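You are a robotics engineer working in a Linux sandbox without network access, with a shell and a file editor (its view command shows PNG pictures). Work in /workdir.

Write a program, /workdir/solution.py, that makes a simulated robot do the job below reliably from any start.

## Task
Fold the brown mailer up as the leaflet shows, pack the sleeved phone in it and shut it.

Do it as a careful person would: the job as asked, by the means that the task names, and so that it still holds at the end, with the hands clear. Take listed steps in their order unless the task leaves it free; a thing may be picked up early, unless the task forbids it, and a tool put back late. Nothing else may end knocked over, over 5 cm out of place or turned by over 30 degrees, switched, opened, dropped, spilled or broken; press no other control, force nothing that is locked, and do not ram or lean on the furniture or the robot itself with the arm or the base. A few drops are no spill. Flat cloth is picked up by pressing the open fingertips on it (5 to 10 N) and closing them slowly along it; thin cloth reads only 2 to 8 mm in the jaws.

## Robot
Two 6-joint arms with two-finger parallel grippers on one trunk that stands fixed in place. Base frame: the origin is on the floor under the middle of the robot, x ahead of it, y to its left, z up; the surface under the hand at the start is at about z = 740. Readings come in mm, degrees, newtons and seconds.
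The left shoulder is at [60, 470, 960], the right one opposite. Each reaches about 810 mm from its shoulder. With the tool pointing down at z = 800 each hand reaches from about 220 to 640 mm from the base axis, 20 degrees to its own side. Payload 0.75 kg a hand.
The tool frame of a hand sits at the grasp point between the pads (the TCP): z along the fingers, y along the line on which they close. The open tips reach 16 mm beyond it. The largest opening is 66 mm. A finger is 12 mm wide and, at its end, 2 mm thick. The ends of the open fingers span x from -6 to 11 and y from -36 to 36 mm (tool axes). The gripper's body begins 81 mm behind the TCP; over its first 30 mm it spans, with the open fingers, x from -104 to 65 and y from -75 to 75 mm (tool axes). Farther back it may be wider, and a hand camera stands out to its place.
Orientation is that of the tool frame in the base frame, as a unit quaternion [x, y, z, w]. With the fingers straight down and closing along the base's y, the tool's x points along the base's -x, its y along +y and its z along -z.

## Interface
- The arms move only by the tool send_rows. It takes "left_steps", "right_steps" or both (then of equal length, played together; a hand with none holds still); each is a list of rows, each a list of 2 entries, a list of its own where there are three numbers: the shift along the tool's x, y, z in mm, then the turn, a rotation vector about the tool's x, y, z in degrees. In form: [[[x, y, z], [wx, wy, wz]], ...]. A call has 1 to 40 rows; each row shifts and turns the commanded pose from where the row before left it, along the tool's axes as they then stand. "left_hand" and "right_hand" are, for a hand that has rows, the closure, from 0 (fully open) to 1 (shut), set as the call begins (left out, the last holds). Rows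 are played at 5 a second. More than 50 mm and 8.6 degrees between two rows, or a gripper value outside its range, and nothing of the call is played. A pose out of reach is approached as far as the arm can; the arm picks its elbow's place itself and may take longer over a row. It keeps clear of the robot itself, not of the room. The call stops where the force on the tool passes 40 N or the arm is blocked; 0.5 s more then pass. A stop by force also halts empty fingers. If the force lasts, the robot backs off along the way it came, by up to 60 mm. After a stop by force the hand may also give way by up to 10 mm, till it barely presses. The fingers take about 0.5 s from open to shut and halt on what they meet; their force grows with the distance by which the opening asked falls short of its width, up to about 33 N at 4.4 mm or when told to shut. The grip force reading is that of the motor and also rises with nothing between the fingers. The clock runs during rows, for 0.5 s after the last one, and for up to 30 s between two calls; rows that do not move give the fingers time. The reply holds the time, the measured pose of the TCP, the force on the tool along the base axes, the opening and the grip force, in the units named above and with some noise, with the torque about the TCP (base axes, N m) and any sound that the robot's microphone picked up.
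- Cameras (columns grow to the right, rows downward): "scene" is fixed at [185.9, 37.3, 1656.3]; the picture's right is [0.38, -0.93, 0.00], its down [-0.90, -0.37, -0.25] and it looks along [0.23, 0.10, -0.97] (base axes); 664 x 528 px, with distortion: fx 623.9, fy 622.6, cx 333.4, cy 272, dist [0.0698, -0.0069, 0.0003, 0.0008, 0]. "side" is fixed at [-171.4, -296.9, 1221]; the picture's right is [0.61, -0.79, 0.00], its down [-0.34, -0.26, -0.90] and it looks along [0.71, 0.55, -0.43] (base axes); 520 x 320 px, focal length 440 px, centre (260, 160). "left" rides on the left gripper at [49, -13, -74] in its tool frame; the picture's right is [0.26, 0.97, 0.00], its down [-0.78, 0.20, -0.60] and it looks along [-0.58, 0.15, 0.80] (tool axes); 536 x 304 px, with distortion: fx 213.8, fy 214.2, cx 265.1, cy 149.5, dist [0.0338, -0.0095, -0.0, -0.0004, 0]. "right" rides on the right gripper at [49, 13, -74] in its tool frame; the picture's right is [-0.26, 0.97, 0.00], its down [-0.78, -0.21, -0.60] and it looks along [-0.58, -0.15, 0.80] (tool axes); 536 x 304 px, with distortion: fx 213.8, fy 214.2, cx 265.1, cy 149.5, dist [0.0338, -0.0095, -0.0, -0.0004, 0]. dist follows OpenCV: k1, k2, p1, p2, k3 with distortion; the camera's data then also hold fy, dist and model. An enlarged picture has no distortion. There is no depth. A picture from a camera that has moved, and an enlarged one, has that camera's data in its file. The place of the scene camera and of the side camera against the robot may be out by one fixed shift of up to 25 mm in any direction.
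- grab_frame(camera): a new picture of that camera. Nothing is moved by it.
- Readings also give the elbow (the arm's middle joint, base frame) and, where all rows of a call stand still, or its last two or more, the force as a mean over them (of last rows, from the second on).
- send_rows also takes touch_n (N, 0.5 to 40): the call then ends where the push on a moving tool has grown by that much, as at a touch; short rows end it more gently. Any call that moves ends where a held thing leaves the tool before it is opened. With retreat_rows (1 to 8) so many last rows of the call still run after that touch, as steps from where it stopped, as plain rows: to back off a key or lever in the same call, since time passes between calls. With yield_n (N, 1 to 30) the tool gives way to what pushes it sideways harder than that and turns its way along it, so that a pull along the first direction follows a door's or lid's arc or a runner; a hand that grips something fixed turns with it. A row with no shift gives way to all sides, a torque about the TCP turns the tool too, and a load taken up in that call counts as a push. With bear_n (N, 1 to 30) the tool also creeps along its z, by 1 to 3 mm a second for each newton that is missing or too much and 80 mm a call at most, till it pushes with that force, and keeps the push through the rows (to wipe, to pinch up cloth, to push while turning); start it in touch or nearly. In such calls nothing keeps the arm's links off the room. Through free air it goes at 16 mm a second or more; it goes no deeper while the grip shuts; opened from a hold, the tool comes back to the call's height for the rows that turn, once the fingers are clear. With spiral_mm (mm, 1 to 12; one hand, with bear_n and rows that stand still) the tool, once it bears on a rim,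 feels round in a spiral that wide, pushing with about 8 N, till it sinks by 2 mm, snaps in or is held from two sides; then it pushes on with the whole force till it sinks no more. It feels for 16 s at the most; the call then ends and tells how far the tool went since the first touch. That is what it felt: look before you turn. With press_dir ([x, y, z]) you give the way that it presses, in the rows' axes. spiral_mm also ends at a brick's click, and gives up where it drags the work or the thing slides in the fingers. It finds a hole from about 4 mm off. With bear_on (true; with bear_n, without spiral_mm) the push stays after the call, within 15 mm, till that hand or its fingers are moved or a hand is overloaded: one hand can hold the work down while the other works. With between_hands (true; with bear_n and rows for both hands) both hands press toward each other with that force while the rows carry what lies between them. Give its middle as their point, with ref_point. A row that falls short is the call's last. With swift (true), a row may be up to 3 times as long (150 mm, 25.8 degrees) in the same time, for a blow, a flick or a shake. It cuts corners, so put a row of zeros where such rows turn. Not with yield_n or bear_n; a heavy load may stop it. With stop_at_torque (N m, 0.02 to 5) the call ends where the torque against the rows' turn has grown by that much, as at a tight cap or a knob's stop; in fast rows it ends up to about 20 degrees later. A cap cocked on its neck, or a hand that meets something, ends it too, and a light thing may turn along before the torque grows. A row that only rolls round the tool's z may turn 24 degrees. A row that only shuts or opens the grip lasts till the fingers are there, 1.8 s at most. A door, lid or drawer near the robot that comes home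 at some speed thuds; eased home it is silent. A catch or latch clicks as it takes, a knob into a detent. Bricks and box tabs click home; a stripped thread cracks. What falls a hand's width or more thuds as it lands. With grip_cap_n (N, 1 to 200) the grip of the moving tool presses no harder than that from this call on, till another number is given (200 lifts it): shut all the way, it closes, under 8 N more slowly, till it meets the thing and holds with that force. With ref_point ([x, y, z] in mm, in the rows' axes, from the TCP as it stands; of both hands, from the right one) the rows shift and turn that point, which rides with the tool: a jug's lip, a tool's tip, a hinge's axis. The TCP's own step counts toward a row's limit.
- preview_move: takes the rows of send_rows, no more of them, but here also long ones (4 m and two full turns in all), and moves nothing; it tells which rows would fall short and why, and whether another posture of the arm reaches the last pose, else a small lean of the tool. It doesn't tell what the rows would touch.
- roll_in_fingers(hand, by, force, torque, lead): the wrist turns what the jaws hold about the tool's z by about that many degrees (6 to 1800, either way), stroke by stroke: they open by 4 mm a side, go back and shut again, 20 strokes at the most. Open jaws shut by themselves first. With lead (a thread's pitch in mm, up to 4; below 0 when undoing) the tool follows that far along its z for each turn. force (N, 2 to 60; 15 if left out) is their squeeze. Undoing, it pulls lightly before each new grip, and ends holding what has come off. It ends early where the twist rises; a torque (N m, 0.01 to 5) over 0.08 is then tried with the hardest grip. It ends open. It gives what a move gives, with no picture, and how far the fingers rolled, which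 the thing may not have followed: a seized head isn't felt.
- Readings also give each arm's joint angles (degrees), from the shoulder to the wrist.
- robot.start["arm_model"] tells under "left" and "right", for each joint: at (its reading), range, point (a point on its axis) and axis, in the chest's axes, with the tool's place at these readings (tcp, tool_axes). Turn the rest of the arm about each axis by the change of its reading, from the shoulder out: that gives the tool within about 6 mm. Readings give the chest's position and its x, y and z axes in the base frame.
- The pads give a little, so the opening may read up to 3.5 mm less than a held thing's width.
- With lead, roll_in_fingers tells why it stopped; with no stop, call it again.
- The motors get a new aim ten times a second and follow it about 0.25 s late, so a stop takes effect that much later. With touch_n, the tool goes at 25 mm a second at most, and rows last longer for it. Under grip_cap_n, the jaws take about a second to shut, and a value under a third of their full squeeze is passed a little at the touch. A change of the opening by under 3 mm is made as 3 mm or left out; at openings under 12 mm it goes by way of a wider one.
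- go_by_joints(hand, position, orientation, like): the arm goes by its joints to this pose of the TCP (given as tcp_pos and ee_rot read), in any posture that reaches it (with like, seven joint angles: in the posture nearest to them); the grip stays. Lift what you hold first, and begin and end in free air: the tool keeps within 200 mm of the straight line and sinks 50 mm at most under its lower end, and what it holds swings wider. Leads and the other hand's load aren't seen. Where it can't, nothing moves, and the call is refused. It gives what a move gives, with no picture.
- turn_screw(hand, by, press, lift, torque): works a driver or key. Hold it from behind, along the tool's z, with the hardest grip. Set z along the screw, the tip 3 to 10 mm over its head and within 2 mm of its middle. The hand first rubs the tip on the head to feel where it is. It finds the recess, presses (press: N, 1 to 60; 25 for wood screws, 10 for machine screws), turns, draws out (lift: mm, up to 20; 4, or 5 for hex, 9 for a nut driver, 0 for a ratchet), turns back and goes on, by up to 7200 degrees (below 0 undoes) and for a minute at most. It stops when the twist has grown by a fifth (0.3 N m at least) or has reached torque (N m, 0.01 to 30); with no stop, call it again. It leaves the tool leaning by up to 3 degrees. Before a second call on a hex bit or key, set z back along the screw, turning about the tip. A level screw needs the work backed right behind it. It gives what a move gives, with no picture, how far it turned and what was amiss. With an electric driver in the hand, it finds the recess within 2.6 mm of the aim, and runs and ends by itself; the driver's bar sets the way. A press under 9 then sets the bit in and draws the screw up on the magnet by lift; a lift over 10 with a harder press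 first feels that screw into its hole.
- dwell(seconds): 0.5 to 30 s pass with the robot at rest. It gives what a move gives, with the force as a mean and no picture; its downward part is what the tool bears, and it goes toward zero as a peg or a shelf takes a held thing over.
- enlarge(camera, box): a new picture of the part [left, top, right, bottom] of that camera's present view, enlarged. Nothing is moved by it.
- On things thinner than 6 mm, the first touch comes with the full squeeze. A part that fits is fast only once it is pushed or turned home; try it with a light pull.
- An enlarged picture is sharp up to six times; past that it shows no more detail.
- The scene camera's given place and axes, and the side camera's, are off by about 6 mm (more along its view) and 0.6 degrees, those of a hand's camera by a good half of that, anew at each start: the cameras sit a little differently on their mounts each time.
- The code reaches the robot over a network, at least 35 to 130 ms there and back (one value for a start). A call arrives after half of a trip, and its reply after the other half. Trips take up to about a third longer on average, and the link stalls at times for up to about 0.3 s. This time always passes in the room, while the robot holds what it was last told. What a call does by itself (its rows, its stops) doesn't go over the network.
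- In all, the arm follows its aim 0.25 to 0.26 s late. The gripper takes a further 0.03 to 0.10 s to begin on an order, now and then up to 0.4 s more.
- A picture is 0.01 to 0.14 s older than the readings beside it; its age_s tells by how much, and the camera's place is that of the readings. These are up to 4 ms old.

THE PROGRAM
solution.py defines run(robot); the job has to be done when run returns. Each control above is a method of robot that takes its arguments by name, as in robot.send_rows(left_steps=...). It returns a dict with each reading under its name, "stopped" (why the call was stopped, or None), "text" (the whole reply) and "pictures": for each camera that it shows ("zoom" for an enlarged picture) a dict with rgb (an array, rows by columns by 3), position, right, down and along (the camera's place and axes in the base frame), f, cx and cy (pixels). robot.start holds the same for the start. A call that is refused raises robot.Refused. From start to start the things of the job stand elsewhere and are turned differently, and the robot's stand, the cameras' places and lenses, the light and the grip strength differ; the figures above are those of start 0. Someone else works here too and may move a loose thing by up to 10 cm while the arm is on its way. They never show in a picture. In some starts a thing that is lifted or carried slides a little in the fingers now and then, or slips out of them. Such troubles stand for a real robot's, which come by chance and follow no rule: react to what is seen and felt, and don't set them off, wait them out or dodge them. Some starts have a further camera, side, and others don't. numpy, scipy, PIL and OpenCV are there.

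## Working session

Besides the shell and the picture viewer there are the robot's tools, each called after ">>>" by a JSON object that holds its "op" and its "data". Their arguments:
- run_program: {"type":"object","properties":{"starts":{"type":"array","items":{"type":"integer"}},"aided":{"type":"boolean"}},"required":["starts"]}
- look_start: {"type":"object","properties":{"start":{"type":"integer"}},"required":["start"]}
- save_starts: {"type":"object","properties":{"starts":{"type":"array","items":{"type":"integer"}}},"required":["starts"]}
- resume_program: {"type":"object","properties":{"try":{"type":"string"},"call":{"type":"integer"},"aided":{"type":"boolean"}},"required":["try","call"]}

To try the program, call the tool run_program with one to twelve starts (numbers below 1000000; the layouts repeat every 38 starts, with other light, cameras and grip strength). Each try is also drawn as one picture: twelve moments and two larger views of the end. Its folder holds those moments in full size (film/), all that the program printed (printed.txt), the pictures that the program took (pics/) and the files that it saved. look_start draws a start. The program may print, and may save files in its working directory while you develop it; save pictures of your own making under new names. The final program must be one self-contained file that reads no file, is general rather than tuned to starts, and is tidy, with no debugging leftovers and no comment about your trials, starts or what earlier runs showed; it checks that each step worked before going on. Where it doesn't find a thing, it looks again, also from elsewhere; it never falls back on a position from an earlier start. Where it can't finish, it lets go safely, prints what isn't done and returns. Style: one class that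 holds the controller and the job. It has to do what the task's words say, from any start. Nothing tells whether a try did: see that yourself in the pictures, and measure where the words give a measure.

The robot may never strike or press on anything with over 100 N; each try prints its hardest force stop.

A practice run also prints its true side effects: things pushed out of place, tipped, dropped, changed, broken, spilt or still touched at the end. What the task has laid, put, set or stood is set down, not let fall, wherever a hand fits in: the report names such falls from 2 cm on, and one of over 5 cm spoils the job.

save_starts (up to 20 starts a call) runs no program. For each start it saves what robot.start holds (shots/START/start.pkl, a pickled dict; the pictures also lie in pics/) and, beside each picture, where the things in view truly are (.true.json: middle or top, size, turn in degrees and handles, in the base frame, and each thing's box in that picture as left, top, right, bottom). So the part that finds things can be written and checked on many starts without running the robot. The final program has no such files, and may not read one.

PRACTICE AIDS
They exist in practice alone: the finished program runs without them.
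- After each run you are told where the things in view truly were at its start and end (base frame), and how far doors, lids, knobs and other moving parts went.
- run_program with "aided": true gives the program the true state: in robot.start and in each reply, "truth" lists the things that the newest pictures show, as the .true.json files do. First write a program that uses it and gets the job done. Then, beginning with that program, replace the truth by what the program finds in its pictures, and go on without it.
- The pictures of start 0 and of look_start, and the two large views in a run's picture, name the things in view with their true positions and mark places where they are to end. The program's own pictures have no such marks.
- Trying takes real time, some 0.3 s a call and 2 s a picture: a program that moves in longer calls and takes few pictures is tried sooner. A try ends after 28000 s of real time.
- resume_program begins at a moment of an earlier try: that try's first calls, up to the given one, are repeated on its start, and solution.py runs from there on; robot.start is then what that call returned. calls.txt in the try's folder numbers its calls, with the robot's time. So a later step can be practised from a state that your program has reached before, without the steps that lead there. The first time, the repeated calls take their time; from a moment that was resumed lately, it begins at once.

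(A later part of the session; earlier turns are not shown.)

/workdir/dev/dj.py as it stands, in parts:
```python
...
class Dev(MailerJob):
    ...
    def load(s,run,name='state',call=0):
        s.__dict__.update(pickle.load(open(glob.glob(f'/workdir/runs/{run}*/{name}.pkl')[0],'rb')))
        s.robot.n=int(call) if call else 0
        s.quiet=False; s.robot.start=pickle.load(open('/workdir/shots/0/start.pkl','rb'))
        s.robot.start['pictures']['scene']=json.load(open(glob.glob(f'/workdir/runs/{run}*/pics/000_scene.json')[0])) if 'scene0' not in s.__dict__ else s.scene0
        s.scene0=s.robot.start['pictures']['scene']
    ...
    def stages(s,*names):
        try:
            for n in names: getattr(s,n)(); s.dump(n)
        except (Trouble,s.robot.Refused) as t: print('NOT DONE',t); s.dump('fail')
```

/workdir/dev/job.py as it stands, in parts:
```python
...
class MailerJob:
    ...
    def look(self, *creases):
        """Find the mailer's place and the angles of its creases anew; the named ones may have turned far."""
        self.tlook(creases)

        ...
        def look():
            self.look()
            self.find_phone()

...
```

```bash
cd /workdir; cat src/d_look.py; cat dev/dj.py
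```

```text
    # ------------------------------------------------------------ looking

    def take(self, name, reply, key):
        """A view from a picture of a camera, with the camera where it truly is."""
        picture = reply['pictures'][key]
        view = make_view(picture, camera_frame(picture))
        if name in HANDS:
            view.readings = joints_for(name, view.frame @ inv(CAMERA_MOUNT[name]))
            view.frame = tool_pose(name, view.readings + self.zero[name]) @ self.mount[name]
        elif self.scene_frame is not None:
            view.frame = self.scene_frame
        return view

    def view(self, name):
        return self.take(name, self.robot.grab_frame(camera=name), name)

    def close_view(self, hand, point, half_width):
        """An enlarged view of the surroundings of a point."""
        picture = self.robot.start['pictures'][hand]
        x, y, depth = apply(inv(self.where(hand) @ self.mount[hand]), point)
        size = np.array(picture['rgb'].shape[1::-1])
        half = np.minimum(picture['f'] * half_width / depth * np.array([1, .8]), size / 2)
        middle = np.clip(np.array([picture['cx'], picture['cy']]) + picture['f'] * np.array([x, y]) / depth, half, size - half)
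        return self.take(hand, self.robot.enlarge(camera=hand, box=np.r_[middle - half, middle + half].astype(int).tolist()), 'zoom')

    def find_blank(self):
        """Find the flat blank anywhere on the table: from above, else with the hands' cameras."""
        for name in ('scene',) + HANDS:
            view = self.view(name)
            box, quality = search([view], mailer_solids({}), ('card',), on_table(380, 60, 0), 360, np.arange(0, 360, 4), 6)
            if quality > .35:
                self.box, *_, share = fit([view], box, self.angle, {'box': (20, 5), 'camera': (.1, .01)}, (8, 4, 2, 2))
                if share > .35:
                    return view
        raise Trouble('the blank was not found')

    def survey(self):
        """Photograph the flat blank from many postures, and learn from that where the arms and cameras truly are."""
        for _ in range(3):
            self.find_blank()
            before, shots = self.box, []
            centre = apply(before, BLANK_MIDDLE)
            for hand in HANDS:
                s = SIDE[hand]
                anchor = np.array([np.clip(centre[0], 330, 390), s * np.clip(s * centre[1], 30, 230), TABLE])
                for azimuth, dip, roll in SURVEY:
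                    spot = anchor - aim(-s * azimuth, dip)[:, 2] * (140 + .4 * norm(anchor - centre))
                    target = facing(spot, centre, s * roll)
                    if self.room(hand, [target]) > 3:
                        self.swing(hand, target)
                        self.stay(hand, 1)
                        shots += self.locate_camera(hand)
                self.leave(hand)
            scene = self.find_blank()
            if norm(self.box[:3, 3] - before[:3, 3]) < 3 and min(sum(shot[0] == h for shot in shots) for h in HANDS) >= 3:
                self.surveys.append((before, shots))
                self.adjust(scene)
                return
        raise Trouble('the cameras could not be matched to the blank')

    def locate_camera(self, hand):
        """The joint readings of a hand and the frame of its camera over the blank, if it sees enough."""
        view = self.view(hand)
        box, _ = search([view], mailer_solids({}), ('card',), self.box, 90, np.arange(-12, 13, 2), 4)
        _, _, (frame,), share = fit([view], box, self.angle, {'box': (.01, .01), 'camera': (20, 6)}, (16, 8, 4, 2, 2, 2))
        self.note('shot', hand, share)
        return [(hand, view.readings, inv(box) @ frame)] if share > .4 else []

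    def adjust(self, scene):
        """Solve for the zeros of the joints, the mounts of the cameras and the places of the surveyed blanks."""
        def unpack(x):
            zeros = dict(zip(HANDS, (x[:6], x[12:18])))
            mounts = {hand: CAMERA_MOUNT[hand] @ pose(m[:3], rot(*m[3:])) for hand, m in zip(HANDS, (x[6:12], x[18:24]))}
            return zeros, mounts, [box @ pose((a, b, 0), rot(z=c)) for (box, _), (a, b, c) in zip(self.surveys, x[24:].reshape(-1, 3))]

        def misses(x):
            zeros, mounts, boxes = unpack(x)
            rows = [.4 * x / sigma]
            for box, (_, shots) in zip(boxes, self.surveys):
                for hand, q, frame in shots:
                    seen, expected = box @ frame, tool_pose(hand, q + zeros[hand]) @ mounts[hand]
                    rows += [apply(seen - expected, (0, 0, 110)), 2 * rotvec(seen[:3, :3] @ expected[:3, :3].T)]
            return np.concatenate(rows)

        sigma = np.array(([.5, .7, .7, 2, 2, 2] + [2.5] * 3 + [.3] * 3) * 2 + [30, 30, 5] * len(self.surveys))
        result = least_squares(misses, np.zeros(len(sigma)), loss='soft_l1', f_scale=1.5, x_scale=sigma)
        self.note('adjust', result.fun[len(sigma):].std(), result.x)
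        zeros, self.mount, boxes = unpack(result.x)
        for hand in HANDS:
            self.goal[hand] = self.goal[hand] + zeros[hand] - self.zero[hand]
        self.zero = zeros
        scene.frame = camera_frame(self.robot.start['pictures']['scene'])
        seen, *_ = fit([scene], search([scene], mailer_solids({}), ('card',), boxes[-1], 90, np.arange(-4, 5), 3)[0],
                       self.angle, {'box': (20, 5), 'camera': (.1, .01)}, (6, 3, 2))
        scene.frame = boxes[-1] @ inv(seen) @ scene.frame
        self.box, _, (self.scene_frame,), _ = fit([scene], boxes[-1], self.angle, {'box': (.01, .01), 'camera': (15, .6)}, (3, 2, 2))

    def find_leaflet(self):
        """Learn how far the table is free ahead."""
        xs = np.arange(420, 760, 4)
        kinds = table_map(self.view('scene'), xs, np.arange(-260, 460, 4))
        paper = cv2.morphologyEx(np.uint8(kinds == KIND['paper']), cv2.MORPH_OPEN, np.ones((3, 3), np.uint8))
        count, labels, stats, _ = cv2.connectedComponentsWithStats(cv2.dilate(paper, np.ones((5, 5), np.uint8)))
        large = [i for i in range(1, count) if stats[i, cv2.CC_STAT_AREA] > 600]
        self.far = min([xs[(paper & (labels == i)).any(1)].min() for i in large] + [xs[-1]])

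    def find_thing(self, name, solids, kinds, guess):
        """Find a thing on the table, with the right hand's camera from several places if need be."""
        views = [self.view('scene')]
        for y in (None, -260, -80):
            if y is not None:
                self.swing('right', pose((330, y, 1000), aim(0, 90)))
                views = [self.view('right')]
                self.leave('right')
            found, quality = search(views, solids, kinds, guess, 360, np.arange(0, 180, 6), 6)
            self.note(name, found[:2, 3], yaw_of(found), quality)
            if quality > .3:
                return search(views, solids, kinds, found, 14, np.arange(-6, 7, 1.5), 2)[0]
        raise Trouble(f'the {name} was not found')

    def find_tray(self):
        self.tray = self.find_thing('tray', [block(65, 95, 0, 11)], ('tray', 'sleeve', 'phone', 'label'), on_table(380, -150, 0))

    def find_phone(self):
        self.phone = self.find_thing('phone', [block(28, 63, 4, 28)], ('sleeve', 'phone', 'label'), on_table(380, -150, 0))

    def look(self, *creases):
        """Find the mailer's place and the angles of its creases anew; the named ones may have turned far."""
        self.tlook(creases)
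"""dev wrapper round the assembled job"""
import glob,json,pickle,numpy as np
src=''.join(open(f).read() for f in sorted(glob.glob('/workdir/src/[a-y]_*.py'))); open('/workdir/dev/job.py','w').write(src)
from job import *
np.set_printoptions(precision=1,suppress=True,linewidth=220)
NM={'front wall':'front','back wall':'back','lid':'lid','tuck flap':'tuck'}
for h in HANDS: NM.update({f'{h} {a}':f'{h} {b}' for a,b in {'outer wall':'outer','wall top':'top','inner wall':'inner','front ear':'front ear','back ear':'back ear','lid wing':'wing'}.items()})
SH=lambda n:''.join(w[0].upper() if w in HANDS else w[0]+'e' if w in('front','back') and 'ear' in n else '' if w=='ear' else w for w in n.split())
def fit_truth(T):
    A=[];B=[]
    if 'brown mailer' not in T: return None
    A.append((0,0)); B.append(T['brown mailer']['centre'][:2]); y0=T['brown mailer']['yaw']
    for k,p in (('front wall',(0,-54)),('back wall',(0,54)),('left outer wall',(-93.2,0)),('right outer wall',(93.2,0))):
        if 'brown mailer '+k in T: A.append(p); B.append(T['brown mailer '+k]['pivot'][:2])
    A=np.c_[np.array(A,float),np.zeros(len(A))]; B=np.array(B)
    x=least_squares(lambda x:np.r_[(apply(on_table(*x),A)[:,:2]-B).ravel(),x[2]-y0],[*B[0],y0]).x
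    return on_table(*x)
class Spy:
    def __init__(s,r): s.r=r; s.n=0
    def __getattr__(s,n):
        f=getattr(s.r,n)
        if not callable(f) or n=='Refused': return f
        def g(**k):
            s.n+=1; r=f(**k)
            if 'out of reach' in r.get('text',''): print('SHORT',[l[:300] for l in r['text'].split('\n') if 'reach' in l])
            if r.get('stopped'): print('STOP',r['stopped'][:70])
            if r.get("heard"): print("HEARD",r["heard"])
            return r
        return g
class Dev(MailerJob):
    quiet=False; eps=1.2; tags=()
    def truth(s,*cams):
        T={}
        for c in cams:
            for t in s.robot.grab_frame(camera=c).get('truth',[]): T[t['name']]=t
        return T,{NM[k[13:]]:t['now'] for k,t in T.items() if k[13:] in NM}
    def dbg(s,tag,hand=None,cams=None):
        if s.quiet is True: return
        loud=s.quiet!=2 or tag in s.tags
        T,a=({},{}) if not loud else s.truth(*(cams or ([hand] if hand else ['scene']))); m=T.get('brown mailer',{}); o=''
        if hand:
            Mi=inv(s.box); w=s.reply[hand+'_opening']; c=s.contact[hand]; c=np.array([c[0],np.sign(c[1])*w/2,c[2]])
            o=f"pt {apply(Mi@s.where(hand),c)} err {apply(Mi@s.where(hand),TIP)-apply(Mi@s.wanted(hand),TIP)} w {w} g {s.reply[hand+'_gripper_force']} F {s.reply[hand+'_ft_force']@s.box[:3,:3]} oF {s.reply[OTHER[hand]+'_ft_force']@s.box[:3,:3]}"
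        last=getattr(s,'_a',{}); (print if loud else s.trace)(tag,o,{SH(k):v for k,v in a.items() if abs(v-last.get(k,0))>s.eps},*([m['centre'],m['yaw'],m['tilt']] if m else [])); s._a={**last,**{k:v for k,v in a.items() if abs(v-last.get(k,0))>s.eps}}
    def trace(s,*a): print(s.robot.n,*a,file=open('trace.txt','a'))
    def __init__(s,robot): super().__init__(Spy(robot))
    def play(s,h,path,*a,**k):
        super().play(h,path,*a,**k)
        if not isinstance(s.robot.r,type): open('log.txt','a').write(' '.join(f'{v:.3f}' for v in np.r_[SIDE[h],s.goal[h],s.heading[h],s.force[h],s.joints(h)-s.goal[h],s.reply[h+'_ft_force'],getattr(s,'bias',{h:np.zeros(6)})[h]])+'\n')
    def note(s,*a):
        if a[0]=='STEP': s.trace(*a)
        if a[0]!='shot' or a[2]<.45: print(*[round(float(v),2) if isinstance(v,(float,np.floating)) else v for v in a])
    def take(s,n,r,k):
        v=super().take(n,r,k); s.__dict__.setdefault('T',{}).update({t['name']:t for t in r.get('truth',[])}); s.__dict__.setdefault('P',{})[n]=(r['pictures'][k],v.frame); return v
    def tlook(s,creases=()):
        s.T={}; P=s.P={}; s.view('scene')
        for h in HANDS: s.close_view(h,apply(s.box,(0,40,50)),230)
        a={NM[k[13:]]:t['now'] for k,t in s.T.items() if k[13:] in NM}; b=fit_truth(s.T); old=(s.box,dict(s.angle))
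        if b is not None and 'back' not in a and 'brown mailer lid' in s.T:
            p=apply(inv(b),s.T['brown mailer lid']['pivot']); a['back']=math.degrees(math.atan2(p[2]-MID,p[1]-54))
        for h in HANDS:
            t=s.T.get(f'brown mailer {h} wall top')
            if b is not None and t:
                p=apply(inv(b),t['pivot']); o=math.degrees(math.atan2(p[2]-MID,abs(p[0])-93.2)); a.setdefault(h+' outer',o)
                if o>85 and t['now']>72: a.setdefault(h+' inner',179-t['now'])
        if b is not None: s.box=s.gauge@b
        s.angle.update(a); s.nlook=getattr(s,'nlook',0)+1
        pickle.dump(dict(pics=P,old=old,creases=creases,box=s.box,angle=dict(s.angle),fresh=list(a),T=s.T),open(f'look{s.nlook:02}.pk','wb'))
        print('LOOK',s.box[:2,3],round(yaw_of(s.box),1),{SH(k):v for k,v in s.angle.items() if abs(v-old[1][k])>1})
    def adjust(s,scene):
        super().adjust(scene); b=fit_truth(getattr(s,'T',{}))
        if b is not None: s.gauge=s.box@inv(b); print('GAUGE',s.box[:2,3]-b[:2,3],round(yaw_of(s.gauge),2))
    def dump(s,name='state'):
        pickle.dump({a:v for a,v in s.__dict__.items() if a not in('robot','reply','P')}|{'ncall':s.robot.n+1},open(name+'.pkl','wb')); s.robot.dwell(seconds=.5); print('DUMP',name,s.robot.n)
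    def load(s,run,name='state',call=0):
        s.__dict__.update(pickle.load(open(glob.glob(f'/workdir/runs/{run}*/{name}.pkl')[0],'rb')))
        s.robot.n=int(call) if call else 0
        s.quiet=False; s.robot.start=pickle.load(open('/workdir/shots/0/start.pkl','rb'))
        s.robot.start['pictures']['scene']=json.load(open(glob.glob(f'/workdir/runs/{run}*/pics/000_scene.json')[0])) if 'scene0' not in s.__dict__ else s.scene0
        s.scene0=s.robot.start['pictures']['scene']
    def snap(s,hand,name,box=(150,60,390,240)):
        cv2.imwrite(name+'.png',s.robot.enlarge(camera=hand,box=list(box))['pictures']['zoom']['rgb'][...,::-1])
    def tipsnap(s,hand,point,half=16):
        pic=s.robot.start['pictures'][hand]; x,y,d=apply(inv(s.mount[hand]),point); m=np.array([pic['cx'],pic['cy']])+pic['f']*np.array([x,y])/d; h=pic['f']*half/d*np.array([1,.75])
        im=s.robot.enlarge(camera=hand,box=np.r_[m-h,m+h].astype(int).tolist())['pictures']['zoom']['rgb'][...,::-1]
        s.__dict__.setdefault('ims',[]).append(cv2.resize(im,(400,300),interpolation=cv2.INTER_AREA))
    def sheet(s,name='sheet',n=4):
        ims=s.ims+[s.ims[0]*0]*(-len(s.ims)%n); cv2.imwrite(name+'.png',np.vstack([np.hstack(ims[i:i+n]) for i in range(0,len(ims),n)])); s.ims=[]
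    def stages(s,*names):
        try:
            for n in names: getattr(s,n)(); s.dump(n)
        except (Trouble,s.robot.Refused) as t: print('NOT DONE',t); s.dump('fail')
```

```bash
cd /workdir; cat src/e_ops.py
```

```text
    # ------------------------------------------------------------ handling the mailer

    def at(self, position, axes, point=TIP):
        """Tool pose from a position and axes in the mailer's frame."""
        return self.box @ place(position, axes, point)

    def along(self, vector):
        return self.box[:3, :3] @ np.asarray(vector, float)

    def hold(self, hand, x, y, axes, opening=OPEN, force=14, up=50, z=CARD):
        """Hold the card down with both fingertips."""
        corners = [np.array([u, v * (opening / 2 + 2), 16]) for u in (-2.5, 9.5) for v in (-1, 1)]
        low = min((axes @ corner)[2] for corner in corners)
        self.contact[hand] = np.mean([corner for corner in corners if (axes @ corner)[2] < low + .1], axis=0)
        target = self.at((x, y, z), axes, self.contact[hand])
        self.enter(hand, pose((0, 0, up)) @ target, opening)
        self.press(hand, target, force)

    def route(self, goal):
        """Poses that turn the mailer about its middle on its way to a goal, and keep it off the leaflet."""
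        def overreach(box):
            x, _, z = apply(box, outline).T
            return (x - .5 * (z - TABLE) - self.far + 12).max()

        outline, middle = np.vstack(mailer_solids(self.angle)), pose(BLANK_MIDDLE)
        allowed = max(0, overreach(self.box), overreach(goal))
        poses = [p @ inv(middle) for p in between(self.box @ middle, goal @ middle)]
        return [pose((-max(0, overreach(p) - allowed), 0, 0)) @ p for p in poses]

    def finger_track(self, hand, spot, route):
        """Tool poses that keep the fingertips on a spot of the mailer along a route, and the room they leave."""
        def track(lean, boxes):
            places = [(apply(box, spot), wrap(yaw_of(box) - yaw_of(route[len(route) // 2]))) for box in boxes]
            return [place(position, upright(hand, position, heading, lean)) for position, heading in places]

        probes = [route[i] for i in np.linspace(0, len(route) - 1, 4).astype(int)]
        room, lean = max(((min(12, self.room(hand, track(lean, probes))), lean) for lean in (8, 16, 26, 36)), key=lambda way: way[0])
        return (lambda: track(lean, route)), room

    def slide_blank(self, goal):
        """Drag the flat blank with both hands toward a goal, as far as one hold allows."""
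        inside = cv2.erode(np.uint8(BLANK > 0), np.ones((57, 57), np.uint8), borderValue=0)
        spots = [(x, y, CARD) for x in range(-168, 169, 28) for y in range(-84, 226, 28) if inside[2 * (y + BLANK_CORNER[1]), 2 * (x + BLANK_CORNER[0])]]
        whole, turn = self.route(goal), abs(wrap(yaw_of(goal) - yaw_of(self.box)))
        for part in np.array([1, .7, .4, .2]) * min(1, 75 / max(1, turn)):
            route = whole[:max(2, round(part * len(whole)))]
            middle = route[len(route) // 2]
            free = {hand: [spot for spot in spots if self.finger_track(hand, spot, route)[1] > 5] for hand in HANDS}
            pairs = [(apply(middle, left) - apply(middle, right), left, right) for left in free['left'] for right in free['right']]
            pairs = [(min(gap[1], 280) - .5 * abs(gap[0]), left, right) for gap, left, right in pairs if gap[1] > 200]
            if pairs:
                return self.drag(dict(zip(HANDS, max(pairs)[1:])), route)
        spots = [spot for spot in spots if self.finger_track('left', spot, whole)[1] > 5]
        if not spots:
            raise Trouble('the blank is out of reach')
        shifted = pose(apply(goal, BLANK_MIDDLE) - apply(self.box, BLANK_MIDDLE)) @ self.box
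        self.drag({'left': min(spots, key=lambda spot: norm(spot - BLANK_MIDDLE))}, self.route(shifted))

    def drag(self, spots, route, force=7):
        """Press on the mailer at a spot for each hand, and slide it through the poses of a route."""
        tracks = {hand: self.finger_track(hand, spot, route)[0]() for hand, spot in spots.items()}
        for hand in spots:
            self.contact[hand] = TIP
            self.enter(hand, pose((0, 0, 30)) @ tracks[hand][0], 12, out=50, up=60)
            self.press(hand, tracks[hand][0], force)
        commands = {}
        for hand in spots:
            height = pose((0, 0, self.wanted(hand)[2, 3] - tracks[hand][0][2, 3]))
            poses = [height @ target for target in tracks[hand]]
            moves = np.diff([p[:3, 3] for p in poses], axis=0)
            forces = [force * (.6 * move / max(1, norm(move)) - (0, 0, 1)) for move in moves]
            path = [self.solve(hand, p) for p in poses[1:]]
            commands[hand] = self.commands(hand, path + path[-1:] * 3, forces + forces[-1:] * 2 + [(0, 0, -force)])
        self.send(commands)
        self.dbg('dragged', 'left'); self.dbg('dragged', 'right')
        for hand in spots:
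            self.gate[hand] = pose((0, 50 * SIDE[hand], 90)) @ self.wanted(hand)
            self.leave(hand, up=25)

    def flap_tool(self, crease, inward, roll):
        """For a flap on a crease: a function from (inward distance, height, dip, finger point) to a tool
        pose with the jaws across the crease, and the sign of the outer finger."""
        axis = np.array([cos(inward), sin(inward), 0])
        outer = -np.sign(aim(inward, 90, roll)[:, 1] @ axis)
        return (lambda a, z, dip, point: self.at(np.array([*crease, z]) + a * axis, aim(inward, dip, roll), point)), outer

    def pry(self, hand, crease, inward, roll, reach, angles):
        """Pinch a flat flap between its edge and a fingertip on its crease, and tip it up off the table."""
        tool, outer = self.flap_tool(crease, inward, roll)
        opening = reach + 7
        self.contact[hand] = inner = fingertip(-outer, opening)
        level = -math.degrees(CARD / opening)
        start = tool(1.5, CARD, 90 + level, inner)
        self.enter(hand, pose((0, 0, 30)) @ start, opening, out=60)
        self.press(hand, start, 16)
        self.dbg('pressed', hand)
        self.stay(hand, 7, force=self.along((3 * cos(inward), 3 * sin(inward), -20)), grip=reach - 12, grip_cap_n=10.5)
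        self.dbg('pinched', hand)
        width = self.reply[hand + '_opening']
        if width < reach - 8:
            raise Trouble('the fingers missed the edge of the flap')
        pivot = apply(self.wanted(hand), fingertip(-outer, width))
        tilt = lambda a: place(pivot, tool(0, 0, 90 + a, TIP)[:3, :3], fingertip(-outer, width))
        last = level
        for angle in angles:
            ahead = [a for a in steps(last, angle + level, 1) if self.room(hand, [tilt(a)]) > 1]
            if ahead and self.reply[hand + '_gripper_force'] > 3:
                self.follow(hand, [tilt(a) for a in ahead])
                self.dbg('lifted', hand)
                self.wait(5)
                last = ahead[-1]
        self.dbg('held', hand)
        self.follow(hand, [tilt(a) for a in steps(last, last / 2, 2)])
        self.goal[hand] = self.joints(hand)
        self.stay(hand, 3, force=(0, 0, -2))
        self.stay(hand, 3, force=(0, 0, 3), grip=opening, grip_cap_n=200)
        self.force[hand] = np.zeros(3)
        self.shift(hand, -40 * self.wanted(hand)[:3, 2], 10)
        self.leave(hand)

    def bend(self, hand, poses, forces, calls, **options):
        """Follow poses against a load, in several calls, and make up for the arm's give after each."""
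        extra = np.zeros(3)
        for part in np.array_split(np.arange(len(poses)), calls):
            self.follow(hand, [pose(extra) @ poses[i] for i in part], [forces[i] for i in part], **options)
            point = self.contact[hand]
            extra = np.clip(extra + .7 * (apply(poses[part[-1]], point) - apply(self.where(hand), point)), -10, 10)
            self.dbg('bend', hand)
        return extra

    def raise_flap(self, hand, crease, inward, axes, edge, first, last, force, opening=30, overlap=7, further=None):
        """Get a finger behind the edge of a flap and carry the flap round its crease."""
        way = np.array([cos(inward), sin(inward), 0])
        outer = -np.sign(axes[:, 1] @ (way + (0, 0, 1)))
        dip = math.degrees(math.atan2(-outer * axes[:, 1] @ way, -outer * axes[2, 1]))
        self.contact[hand] = point = fingertip(outer, opening)

        def at(angle):
            slope = max(angle, dip)
            a, z = edge(angle) - MID * np.array([sin(angle), cos(angle)])
            tip = min(overlap, (z - 4.5) / sin(dip))
            return self.at(np.array([*crease, z - tip * sin(slope)]) + (a + tip * cos(slope)) * way, axes, point)

        start, axis = at(first), self.along(way)
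        size = max(3, 250 / norm(edge(0)))
        self.enter(hand, pose(-40 * axis + (0, 0, 15 + overlap)) @ start, opening, out=30)
        self.glide(hand, pose(-40 * axis + (0, 0, 7)) @ start, 8)
        way_in = line(self.wanted(hand), start, 4, 1)
        self.bend(hand, way_in, [np.zeros(3)] * len(way_in), 3, touch_n=20)
        self.dbg('under', hand)
        angles = steps(first, last, size)
        forces = [force * min(1, (a - first) / 12) * (sin(a) * axis + (0, 0, cos(a))) for a in angles]
        extra = self.bend(hand, [at(a) for a in angles], forces, 4)
        self.follow(hand, [pose(extra) @ at(last)])
        self.dbg('there', hand)
        way_back = further() if further else []
        self.wait(12)
        self.dbg('held', hand)
        self.stay(hand, 3, force=(0, 0, 0))
        for target in way_back + [at(last)]:
            self.glide(hand, target, 8, 3)
        angles = steps(last, max(first, .5 * last), size)
        self.follow(hand, [at(a) for a in angles], [np.zeros(3)] * len(angles))
        self.shift(hand, -15 * axis + (0, 0, 10))
        self.dbg('off', hand)
        self.shift(hand, (0, 0, 15 + overlap))
        self.gate[hand] = pose((0, 60 * SIDE[hand], 60)) @ self.wanted(hand)
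        self.leave(hand)

    def carry(self, hand, spot, azimuth, route, squeeze=15, opening=30):
        """Take a thing by a wall, at a spot in its frame, and slide it through the poses of a route."""
        def tool(thing, heading, lean):
            position = apply(thing, spot)
            return place(position, upright(hand, position, yaw_of(thing) + heading, lean))

        heading, lean = max(((azimuth + turn, lean) for lean in (0, 6, 12) for turn in (0, 180)),
                            key=lambda way: min(12, self.room(hand, [tool(thing, *way) for thing in route])))
        self.enter(hand, pose((0, 0, 50)) @ tool(route[0], heading, lean), opening, out=60, up=50)
        self.glide(hand, tool(route[0], heading, lean), 10)
        self.stay(hand, 7, grip=0, grip_cap_n=squeeze)
        self.dbg('gripped', hand)
        self.follow(hand, [tool(thing, heading, lean) for thing in route])
        self.stay(hand, 4, grip=opening - 6, grip_cap_n=200)
        self.shift(hand, (0, 0, 50), 12)
        self.gate[hand] = pose((0, 80 * SIDE[hand], 50)) @ self.wanted(hand)
        self.leave(hand)

    def frame(self, name, **angles):
        """The frame of a panel, with some creases at other angles than they now have."""
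        return panel_frames(self.box, {**self.angle, **angles})[name]

    def push_round(self, hand, name, spot, axes, last, force, finger=0, opening=0):
        """Push a flap round its crease, past where it is to stand, and let it spring back."""
        def at(angle):
            return touching(self.frame(name, **{name: angle}), spot, self.box[:3, :3] @ axes(angle), finger, opening)

        first = self.angle[name]
        start = at(first - 17)
        self.contact[hand] = fingertip(finger, opening)
        self.enter(hand, pose(-45 * start[:3, 2]) @ start, opening, out=60, up=50)
        self.glide(hand, start, 10)
        angles = steps(first - 17, last, 6)
        forces = [force * np.clip((a - first) / 30, 0, 1) * self.frame(name, **{name: a})[:3, 2] for a in angles]
        extra = self.bend(hand, [at(a) for a in angles], forces, 4)
        self.follow(hand, [pose(extra) @ at(last)])
        self.wait(10)
        self.dbg('held', hand)
        angles = steps(last, .47 * last, 6)
        self.follow(hand, [at(a) for a in angles], [np.zeros(3)] * len(angles))
        self.shift(hand, -45 * self.wanted(hand)[:3, 2])
        self.dbg('off', hand)
        self.gate[hand] = pose((0, 60 * SIDE[hand], 50)) @ self.wanted(hand)
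        self.leave(hand)

    def fold_front_ear(self, hand):
        """Straddle the ear and push it low down, so that the wall is not tipped in and the ear does not dig in."""
        s = -SIDE[hand]
        axes = lambda a: leaning(s * np.interp(a, (10, 80), (0, 8)), np.interp(a, (50, 120), (-6, 0)),
                                 -90 - s * np.interp(a, (10, 80), (90, 0)))
        self.push_round(hand, f'{hand} front ear', (s * 128, -65, 0), axes, 147, 2, s, 24)

    def fold_back_ear(self, hand):
        s = -SIDE[hand]
        axes = lambda a: leaning(s * 44, np.interp(a, (100, 150), (0, -10)), -90)
        self.push_round(hand, f'{hand} back ear', (s * 128, 70, 0), axes, 148, 2)

    def lid_edge(self, back):
        return span((45, 104.5, 39), (back, self.angle['lid'], self.angle['tuck']))

    def raise_back(self, hand, force):
        """Carry the back wall over by the edge of the lid, then bear on the wall itself."""
        axes = aim(-5, 58)

        def bear():
            stops = [touching(self.frame(name, back=136), (-10, y, 0), self.box[:3, :3] @ axes) for name, y in (('lid', 170), ('back', 93))]
            for stop in stops:
                way = line(self.wanted(hand), stop, 6, 1)
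                self.bend(hand, way, [np.array([0, 0, -2.])] * len(way), 3)
            self.goal[hand] = self.joints(hand)
            self.stay(hand, 5, force=force * self.along((0, -.35, -.94)))
            self.dbg('borne', hand)
            return stops[::-1]

        self.raise_flap(hand, (-10, 54), -90, axes, self.lid_edge, self.angle['back'], 134, 1.5, 0, 22, bear)

    def raise_side(self, hand):
        """Carry a side flap up against the ears and over, and set its top crease under the back of a finger."""
        s = -SIDE[hand]
        _, top, inner = loose = [self.angle[f'{hand} {name}'] for name in ('outer', 'top', 'inner')]
        shapes = np.array([loose, (90, top + 8, inner + 6), (90, max(60, top + 9), max(45, inner + 7))])
        totals = shapes.sum(1)
        edge = lambda total: span((45, 6.9, 42.2), [np.interp(total, totals, crease) for crease in shapes.T])
        axes = lambda lean: leaning(s * lean, 0, -90 + s * 10)

        def bear():
            self.contact[hand] = point = np.array([3.5, -np.sign(axes(52)[2, 1]) * 25.4, -6])
            way = line(self.wanted(hand), self.at((s * 86.5, -14, 49), axes(52), point), 3, 2)
            self.bend(hand, way, [self.along((-s * 2, 0, -8))] * len(way), 2)
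            self.goal[hand] = self.joints(hand)
            self.stay(hand, 5, force=self.along((-s * 4, 0, -23)))
            self.dbg('borne', hand)
            return []

        self.raise_flap(hand, (s * 93.2, -14), 90 + s * 90, axes(42), edge, totals[0], totals[2], 3.5, overlap=16, further=bear)

    def roll_over(self, hand):
        """Roll the top of a side flap over the ears, pinch the double wall and push its tabs home."""
        s = -SIDE[hand]
        inward = self.along((-s, 0, 0))
        inner = np.sign(leaning(0, 0, -90)[0, 1] * -s)
        loose = [self.angle[f'{hand} {name}'] for name in ('outer', 'top', 'inner')]
        first = sum(loose)

        def touch(total):
            shape = [np.interp(total, (first, 205, 270), (a, b, 90)) for a, b in zip(loose, (90, 80, 35))]
            a, z = span((45, 6.9, np.interp(total, (215, 245), (24, 36))), shape) - MID * np.array([sin(total), cos(total)])
            return np.array([s * (93.2 - a), -8, z])

        def at(total, lean, opening):
            return self.at(touch(total), leaning(s * lean, -7, -90), fingertip(inner, opening))

        start = at(first, 22, 48)
        self.contact[hand] = fingertip(inner, 48)
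        self.enter(hand, pose(-22 * inward + (0, 0, 30)) @ start, 48, out=30, up=40)
        self.glide(hand, pose(-22 * inward) @ start, 8)
        self.glide(hand, start, 6)
        angles = steps(first, 205, 6)
        push = lambda a: 4 * min(1, (a - first) / 70) * (sin(a) * inward + (0, 0, cos(a)))
        self.bend(hand, [at(a, 22, 48) for a in angles], [push(a) for a in angles], 3)
        for total, lean, down in ((205, 20, 4), (218, 16, 4), (232, 10, 4), (245, 3, 3)):
            opening = (94.6 - abs(touch(total)[0])) / cos(lean)
            self.force[hand] = np.array([0., 0, -down])
            self.glide(hand, at(total, lean, opening), 3, 2, grip=opening + 2)
            self.dbg(f'roll {total}', hand)
        self.contact[hand] = TIP
        self.force[hand] = np.array([0., 0, -2])
        self.glide(hand, self.at((s * 90.5, -8, 15), leaning(-s * 2, -7, -90)), 2, 1, grip=0, grip_cap_n=16)
        for squeeze in (16, 20, 25, 32):
            self.stay(hand, 7, grip=0, grip_cap_n=squeeze)
            self.dbg('pinched', hand)
            if self.reply[hand + '_opening'] < 11:
                break
        self.stay(hand, 20, force=(0, 0, -20))
        self.dbg('pulled', hand)
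        self.goal[hand] = self.joints(hand)
        self.stay(hand, 4, force=(0, 0, 0), grip=26, grip_cap_n=200)
        self.dbg('opened', hand)
        self.force[hand] = np.zeros(3)
        self.shift(hand, (0, 0, 55), 12)
        top = self.at((s * 87.5, -2, 49.5), leaning(s * 14, -10, -90))
        self.glide(hand, pose((0, 0, 15)) @ top, grip=0)
        self.press(hand, top, 14)
        self.stay(hand, 6, force=(0, 0, -26))
        self.dbg('pressed', hand)
        self.gate[hand] = pose((0, 80 * SIDE[hand], 60)) @ top
        self.leave(hand, up=20)
```

```bash
cd /workdir; cat src/f_lid.py; cat src/g_job.py; cat src/z_tail.py
```

```text
    # ------------------------------------------------------------ packing and shutting

    def pack(self, hand, phone):
        """Take the phone by its long sides and lay it in the mailer."""
        s = -SIDE[hand]
        grips = [place(apply(phone, (0, 0, -2)), aim(yaw_of(phone) + turn, 90)) for turn in (90, -90)]
        grip = max(grips, key=lambda target: self.room(hand, [target]))
        self.contact[hand] = TIP
        self.enter(hand, pose((0, 0, 40)) @ grip, OPEN, out=0, up=60)
        way_down = line(self.wanted(hand), grip, 5, 1)
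        self.bend(hand, way_down, [np.zeros(3)] * len(way_down), 3, touch_n=20)
        self.stay(hand, 7, grip=0, grip_cap_n=20)
        self.dbg('gripped', hand)
        self.force[hand] = np.array([0, 0, 2.])
        self.shift(hand, (0, 0, 58), 8, loaded=True)
        self.dbg('lifted', hand)
        at = lambda x, y, z: self.at((x, y, z), leaning(0, -13, 90 + s * 90))
        for stop in (at(s * 200, -22, 78), at(0, -19, 78), at(0, -17, 56)):
            self.glide(hand, stop, 16, 5, loaded=True)
        way_down = line(self.wanted(hand), at(0, 2, 20), 4, 1)
        self.bend(hand, way_down, [self.force[hand]] * len(way_down), 3, loaded=True)
        self.dbg('down', hand)
        self.stay(hand, 3, force=(0, 0, -3), loaded=True)
        self.dbg('set', hand)
        self.stay(hand, 4, force=(0, 0, 0), grip=OPEN, grip_cap_n=200)
        self.dbg('open', hand)
        self.glide(hand, at(0, 0, 36), 5)
        self.glide(hand, at(0, -22, 66), 8)
        self.glide(hand, at(s * 200, -30, 100))
        self.gate[hand] = None
        self.leave(hand)

    def clamp_lid(self, hand):
        """Hold the upright lid by its top."""
        s, lid = -SIDE[hand], self.frame('lid')
        axes = lid[:3, :3] @ rot(-90) @ leaning(s * 35, 0, 90 + s * 90)
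        target = place(apply(lid, (s * 38, 200, MID)), axes)
        self.contact[hand] = TIP
        self.enter(hand, pose(-60 * axes[:, 2]) @ target, 40, out=60, up=30)
        self.glide(hand, target, 10)
        self.stay(hand, 5, grip=0)

    def unclamp(self, hand):
        self.stay(hand, 4, force=(0, 0, 0), grip=40)
        self.shift(hand, -60 * self.wanted(hand)[:3, 2], 15)
        self.leave(hand)

    def fold_wing(self, hand):
        s = -SIDE[hand]
        axes = lambda a: leaning(s * 52, np.interp(a, (0, 90, 160), (12, 0, -12)), -90)
        self.push_round(hand, f'{hand} wing', (s * 109, 168, 0), axes, 158, 4)

    def bend_tuck(self, hand, last):
        """Press the edge of the tuck flap forward and down while the lid stands upright."""
        s, first, lid = -SIDE[hand], self.angle['tuck'], self.angle['lid']
        axes = self.box[:3, :3] @ aim(90 + s * 90, 20, s * 90)
        under = -np.sign(axes[2, 1])
        self.contact[hand] = point = np.array([0, under * 19.6, -24])

        def at(angle):
            frame = self.frame('tuck', lid=np.interp(angle, (first, 20, 50, 100), (lid, 13, 10, 0)), tuck=angle)
            return place(apply(frame, (s * 54, 242.5, MID)) + (0, 0, MID), axes, point)

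        self.enter(hand, pose((0, 0, 25)) @ at(first), 0, out=60, up=30)
        self.glide(hand, pose((0, 0, 3)) @ at(first), 6)
        angles = np.r_[steps(first, 20, 2), steps(20, last, 4)]
        extra = self.bend(hand, [at(a) for a in angles], [np.array([0, 0, -4.])] * len(angles), 5)
        self.follow(hand, [pose(extra) @ at(last)])
        self.wait(10)
        self.dbg('held', hand)
        angles = steps(last, .5 * last, 6)
        self.follow(hand, [at(a) for a in angles], [np.zeros(3)] * len(angles))
        self.shift(hand, (0, 0, 25))
        self.dbg('off', hand)
        self.leave(hand)

    def shut(self, hand):
        """Straddle the corner of the lid: one finger pushes the tuck flap in, the other the lid down."""
        s, other = -SIDE[hand], OTHER[hand]
        lid, tuck, opening = self.angle['lid'], self.angle['tuck'], 40
        heading = 90 + s * 90
        front = -np.sign(aim(heading, 90)[1, 1])
        axes = lambda lid: self.box[:3, :3] @ leaning(s * 6, -np.interp(lid, (64, 76, 90), (14, 23, 25)), heading)

        def lead(*stages):
            poses, forces = [], []
            for start, end in zip(np.array(stages), np.array(stages[1:])):
                for t in steps(0, 1, 1 / (abs(end - start) / (3, 5)).max()):
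                    a, b = start + (end - start) * t
                    frame = self.frame('tuck', lid=a, tuck=b)
                    poses.append(place(apply(frame, (0, 227.5, -.5)), axes(a), fingertip(front, opening)))
                    forces.append(max(0, b - tuck) * .08 * frame[:3, 2] - (0, 0, 2 * (a > 60)))
            return poses, forces

        poses, forces = lead((lid, tuck - 25), (lid, tuck), (lid + 15, tuck + 15), (54, tuck + 15))
        self.contact[hand] = fingertip(front, opening)
        self.enter(hand, pose((0, 0, 25)) @ poses[0], opening, out=60, up=30)
        self.glide(hand, poses[0], 8)
        self.bend(hand, poses, forces, 3)
        spot = apply(inv(self.box) @ self.frame('lid', lid=56), (-s * 30, 105, 0))
        self.hold(other, *spot[:2], leaning(-s * 40, 0, 90 - s * 90), 0, z=spot[2])
        self.dbg('backed', other)
        self.bend(hand, *lead((54, tuck + 15), (59, 90), (63, 107), (72, 105), (76, 100)), 6)
        self.contact[hand] = fingertip(-front, opening)
        on_lid = lambda a, y: place(apply(self.frame('lid', lid=a), (0, y, 0)), axes(a), self.contact[hand])
        poses = [on_lid(76, y) for y in (171, 175, 179, 183)] + [on_lid(a, 183) for a in steps(76, 92, 2)]
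        self.bend(hand, poses, [np.array([0, 0, -3.])] * len(poses), 3)
        self.goal[hand] = self.joints(hand)
        self.stay(hand, force=(0, 0, -10))
        self.dbg('pressed', hand)
        self.leave(other, up=20)
        self.wait(10)
        self.dbg('shut', hand)
        self.leave(hand, up=40)

    # ------------------------------------------------------------ the job

    def attempt(self, what, done, step, look, tries=3):
        """Repeat a step, and look at its result, till it has worked."""
        for number in range(tries):
            if done():
                return
            self.note('STEP', what, number)
            try:
                step(number)
            except (Trouble, self.robot.Refused) as trouble:
                print(f'{what}: {trouble}')
                self.withdraw()
            look()
        if not done():
            raise Trouble(f'could not {what}')

    def fold(self, what, creases, least, step, tries=3):
        """Bend some creases till their angles add up to enough."""
        self.attempt(what, lambda: sum(self.angle[name] for name in creases) >= least, step, lambda: self.look(*creases), tries)

    def move_tray(self, goal, what):
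        def step(_):
            self.find_phone()
            spots = [((x * 63, y * 93, 5.5), 90 * abs(x)) for x, y in ((1, 0), (-1, 0), (0, 1), (0, -1))]
            rim = apply(self.frame('base'), RIM_POINT) if self.angle['back'] < 20 else self.box[None, :3, 3]
            def merit(spot):
                place = apply(self.tray, spot[0])
                phone = (abs(apply(inv(self.phone), place)[:2]) - (28, 63)).max()
                return min(phone, 30) + min(norm(rim - place, axis=1).min(), 50) + 20 * abs(spot[0][0] / 63) - .05 * place[1]
            self.carry('right', *max(spots, key=merit), between(self.tray, goal), 30, 24)
        self.attempt(what, lambda: near(self.tray, goal, 14, 14), step, self.find_tray)

    def park_tray(self):
        """Slide the tray aside, out of the way of the flaps."""
        self.find_tray()
        self.tray_place = self.tray
        width = apply(self.tray, block(65, 95, 0, 0))[:, 1].max() - self.tray[1, 3]
        self.move_tray(on_table(np.clip(self.tray[0, 3], 360, 400), min(self.tray[1, 3], -222 - width), yaw_of(self.tray)), 'slide the tray aside')

    def lay_blank(self):
        """Slide the flat blank to the middle, with its lid to the left."""
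        goal = on_table(np.clip(self.far - 205, 315, 345), 18, 0)
        self.attempt('lay the blank ready', lambda: near(self.box, goal, 12, 4), lambda _: self.slide_blank(goal), self.find_blank, 8)

    def station(self, x, y, mm=14, degrees=5):
        """Bring the mailer, by its front wall, to a place where its lid points away from the robot."""
        goal = on_table(min(x, self.far - self.depth()), y, -90)

        def step(_):
            hand = 'right' if wrap(yaw_of(self.box) + 90) > 30 or y < self.box[1, 3] - 20 else 'left'
            spot = apply(inv(self.box) @ self.frame('front'), (-SIDE[hand] * 30, -78, MID))
            self.carry(hand, spot, 0, self.route(goal))
        self.attempt('move the mailer', lambda: near(self.box, goal, mm, degrees), step, self.look, 4)

    def depth(self):
        return 192 if self.angle['back'] < 60 else 130

    def raise_walls(self):
        def pry_front(number):
            self.pry('right', (-45, -54), 90, 90, 45, (23, 29, 35))

        def pry_tuck(number):
            self.pry('left', (0, 203.5), -90, -90, 39, (23, 29, 35))

        def front(number):
            self.hold('left', 0, 0, aim(-90, 45))
            self.raise_flap('right', (-25, -54), 90, aim(90, 48, 90), lambda a: span((45,), (a,)), self.angle['front'], 145, 6.2)
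            self.leave('left', 20)

        def back_half(number):
            self.hold('right', 0, 8, aim(90, 55))
            self.raise_flap('left', (0, 54), -90, aim(-90, 48, -90), self.lid_edge, self.angle['back'], 90, 1.6, overlap=20)
            self.leave('right', 20)

        def back(number):
            self.station(318, 70, 12, 4)
            self.hold('right', 118, -6, aim(180, 43), 18)
            self.raise_back('left', 17 + 4 * number)
            self.leave('right', 10)

        self.fold('lift the front wall', ['front'], 8, pry_front)
        self.fold('lift the tuck flap', ['tuck'], 8, pry_tuck)
        self.fold('raise the front wall', ['front'], 75, front)
        self.fold('lift the back wall', ['back'], 30, back_half)
        self.fold('raise the back wall', ['back'], 66, back)

    def fold_ears(self):
        for hand in HANDS[::-1]:
            s, other = -SIDE[hand], OTHER[hand]
            for end, push in (('back', self.fold_back_ear), ('front', self.fold_front_ear)):
                def step(number):
                    self.station(368, 15, 16, 6)
                    self.hold(other, -s * 112, 0, aim(90 - s * 90, 45), 40)
                    push(hand)
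                    self.leave(other, 10)
                self.fold(f'fold the {hand} {end} ear', [f'{hand} {end} ear'], 72, step)

    def fold_sides(self):
        for hand in HANDS[::-1]:
            s, other = -SIDE[hand], OTHER[hand]
            names = [f'{hand} {part}' for part in ('outer', 'top', 'inner')]

            def lift(number):
                self.station(350, 20 + s * 20)
                self.pry(hand, (s * 145.1, -8), 90 + s * 90, -s * 90, 42.2, (23, 30, 37))

            def hold():
                self.station(350, 20 + s * 20, 20, 6)
                self.hold(other, -s * 32, -8, leaning(-s * 22, -5, -90), 0)

            def stand(number):
                hold()
                self.raise_side(hand)
                self.leave(other, 10)

            def roll(number):
                hold()
                self.roll_over(hand)
                self.leave(other, 10)

            self.fold(f'lift the {hand} side flap', names, 8, lift)
            self.fold(f'raise the {hand} side wall', names, 85, stand)
            self.fold(f'roll the {hand} side wall over', names, 255, roll)

    def pack_phone(self):
        def step(number):
            self.station(365, -5)
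            self.pack('right', self.phone @ pose((0, 0, 16)))

        def look():
            self.look()
            self.find_phone()

        self.find_phone()
        self.attempt('pack the phone', lambda: (abs(apply(inv(self.box), self.phone[:3, 3])[:2]) < (30, 28)).all(), step, look, 4)

    def shut_lid(self):
        for hand in HANDS:
            def step(number):
                self.station(365, 0, 25, 8)
                self.clamp_lid(OTHER[hand])
                self.fold_wing(hand)
                self.unclamp(OTHER[hand])
            self.fold(f'bend the {hand} wing', [f'{hand} wing'], 78, step)
        self.fold('bend the tuck flap', ['tuck'], 42, lambda number: self.bend_tuck('right', 100))

        def shut(number):
            self.station(366, -8, 14, 6)
            self.shut('right')
        self.fold('shut the lid', ['lid'], 86, shut)

    def return_tray(self):
        """Slide the mailer out of the tray's place, and the tray back."""
        clear = apply(self.tray_place, block(65, 95, 0, 0))[:, 1].max() + 140
        goal = on_table(self.box[0, 3], clear + 15, yaw_of(self.box))
        self.attempt('slide the mailer aside', lambda: self.box[1, 3] > clear,
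                     lambda _: self.drag({'left': (0, 0, 47)}, between(self.box, goal), 10), self.look)
        self.find_tray()
        turn = (yaw_of(self.tray_place) - yaw_of(self.tray) + 90) % 180 - 90
        self.move_tray(on_table(*self.tray_place[:2, 3], yaw_of(self.tray) + turn), 'slide the tray back')

    def prepare(self):
        for hand in sorted(HANDS, key=lambda hand: -SIDE[hand] * self.where(hand)[1, 3]):
            self.jump(hand, self.rest_pose(hand))
        self.survey()
        self.find_leaflet()
        self.park_tray()
        self.find_blank()
        self.lay_blank()
        self.survey()

    def run(self):
        try:
            for stage in (self.prepare, self.raise_walls, self.fold_ears, self.fold_sides, self.pack_phone, self.shut_lid, self.return_tray):
                stage()
                self.dump(stage.__name__)
        except (Trouble, self.robot.Refused) as trouble:
            self.withdraw()
            print(f'The job is not done: {trouble}')


def run(robot):
    MailerJob(robot).run()
```

```bash
cd /workdir; cat > solution.py <<'E'
import sys; sys.path.insert(0,'/workdir/dev')
from dj import *
def run(robot):
    j=Dev(robot); j.load('078','fail',997); j.quiet=2; j.tags=('backed','pressed','shut','bend')
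    print(j.angle)
    j.angle['tuck']=58
    j.look('tuck')
    j.stages('shut_lid','return_tray')
E
tail -30 runs/078*/printed.txt
```

```text
LOOK [353.7   2. ] -90.1 {'Louter': 89.4, 'Ltop': 84.9, 'Linner': 94.2, 'Lfe': 89.4, 'Lbe': 89.4}
DUMP fold_sides 823
phone [ 404. -336.] 30.0 0.72
STEP pack the phone 0
gripped pt [334.1  48.8  12.6] err [ 0.6 -2.5 -1.6] w 55.4 g 18.7 F [ 1.4 -2.5  3.3] oF [ 0.7 -1.9  1.2] {'Ltop': 84.9, 'Linner': 94.2} [357.0, 0.0, 741.0] -91.0 0
lifted pt [332.9  52.1  73.2] err [-0.6  0.9  1.1] w 55.4 g 18.5 F [ 0.5 -0.2 -4.7] oF [ 0.5 -0.2  1. ] {} [357.0, 0.0, 741.0] -91.0 0
down pt [-0.1  1.8 19.6] err [-0.1  0.4  0.6] w 55.4 g 18.9 F [ 7.7 -5.2  1.1] oF [-0.9 -1.8  0.4] {} [358.0, 0.0, 742.0] -91.0 0
LOOK [352.7   2. ] -89.9 {}
phone [356.   6.] 174.0 0.65
DUMP pack_phone 852
STEP bend the left wing 0
held pt [-61.1  42.7 116.4] err [-2.4  3.4  0.1] w 0.0 g 22.4 F [ 1.1  2.3 -1.6] oF [1.9 0.3 2.6] {'Lwing': 149.1, 'tuck': 7.1, 'lid': -2.5} [355.0, 0.0, 743.0] -91.0 2
LOOK [351.6   3.3] -90.1 {'Lwing': 87.9}
STEP bend the right wing 0
held pt [ 67.8  55.2 114.1] err [18.2 23.6 -2.6] w 0.0 g 24.7 F [20.6 -1.9  4.1] oF [-16.9  -0.5   4.5] {'Rwing': 56.1, 'tuck': 12.8, 'Lwing': 87.9, 'lid': -1.1} [340.0, 27.0, 750.0] -99.0 10
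LOOK [340.3   1.2] -90.9 {'Rwing': 31.1}
STEP bend the right wing 1
held pt [ 60.9  42.4 116.4] err [1.1 2.5 0.6] w 0.0 g 25.3 F [-2.1  0.8 -2.7] oF [-1.6  0.5  2.4] {'Rwing': 156.6, 'tuck': 4.8, 'lid': -2.9} [344.0, -2.0, 742.0] -91.0 1
LOOK [340.7  -0.1] -90.6 {'Rwing': 91.8}
STEP bend the tuck flap 0
held pt [ 47.9  19.5 164.6] err [-0.4 -3.9 -1.5] w 0.0 g 24.4 F [-1.6  1.2  2.5] oF [-0.9 -1.6 -0.2] {'tuck': 104.5, 'lid': 1.1, 'Rwing': 91.8} [346.0, -3.0, 745.0] -91.0 4
LOOK [342.7  -0.7] -90.1 {}
STEP bend the tuck flap 1
held pt [ 46.7  18.8 164.2] err [ 0.6 -3.4 -4.9] w 0.0 g 25.3 F [ 0.  -0.3  5.9] oF [ 0.  -0.1  0. ] {'tuck': 106.1, 'lid': -0.2} [347.0, -3.0, 744.0] -90.0 3
LOOK [344.   -0.7] -89.7 {}
STEP bend the tuck flap 2
held pt [ 47.   19.6 164.6] err [ 1.1 -2.6 -5.5] w 0.0 g 25.3 F [-0.1 -2.2  4.9] oF [-0.4  0.   0.1] {'tuck': 104.8} [349.0, -4.0, 745.0] -90.0 3
LOOK [345.   -1.4] -89.1 {}
NOT DONE could not bend the tuck flap
DUMP fail 997
```

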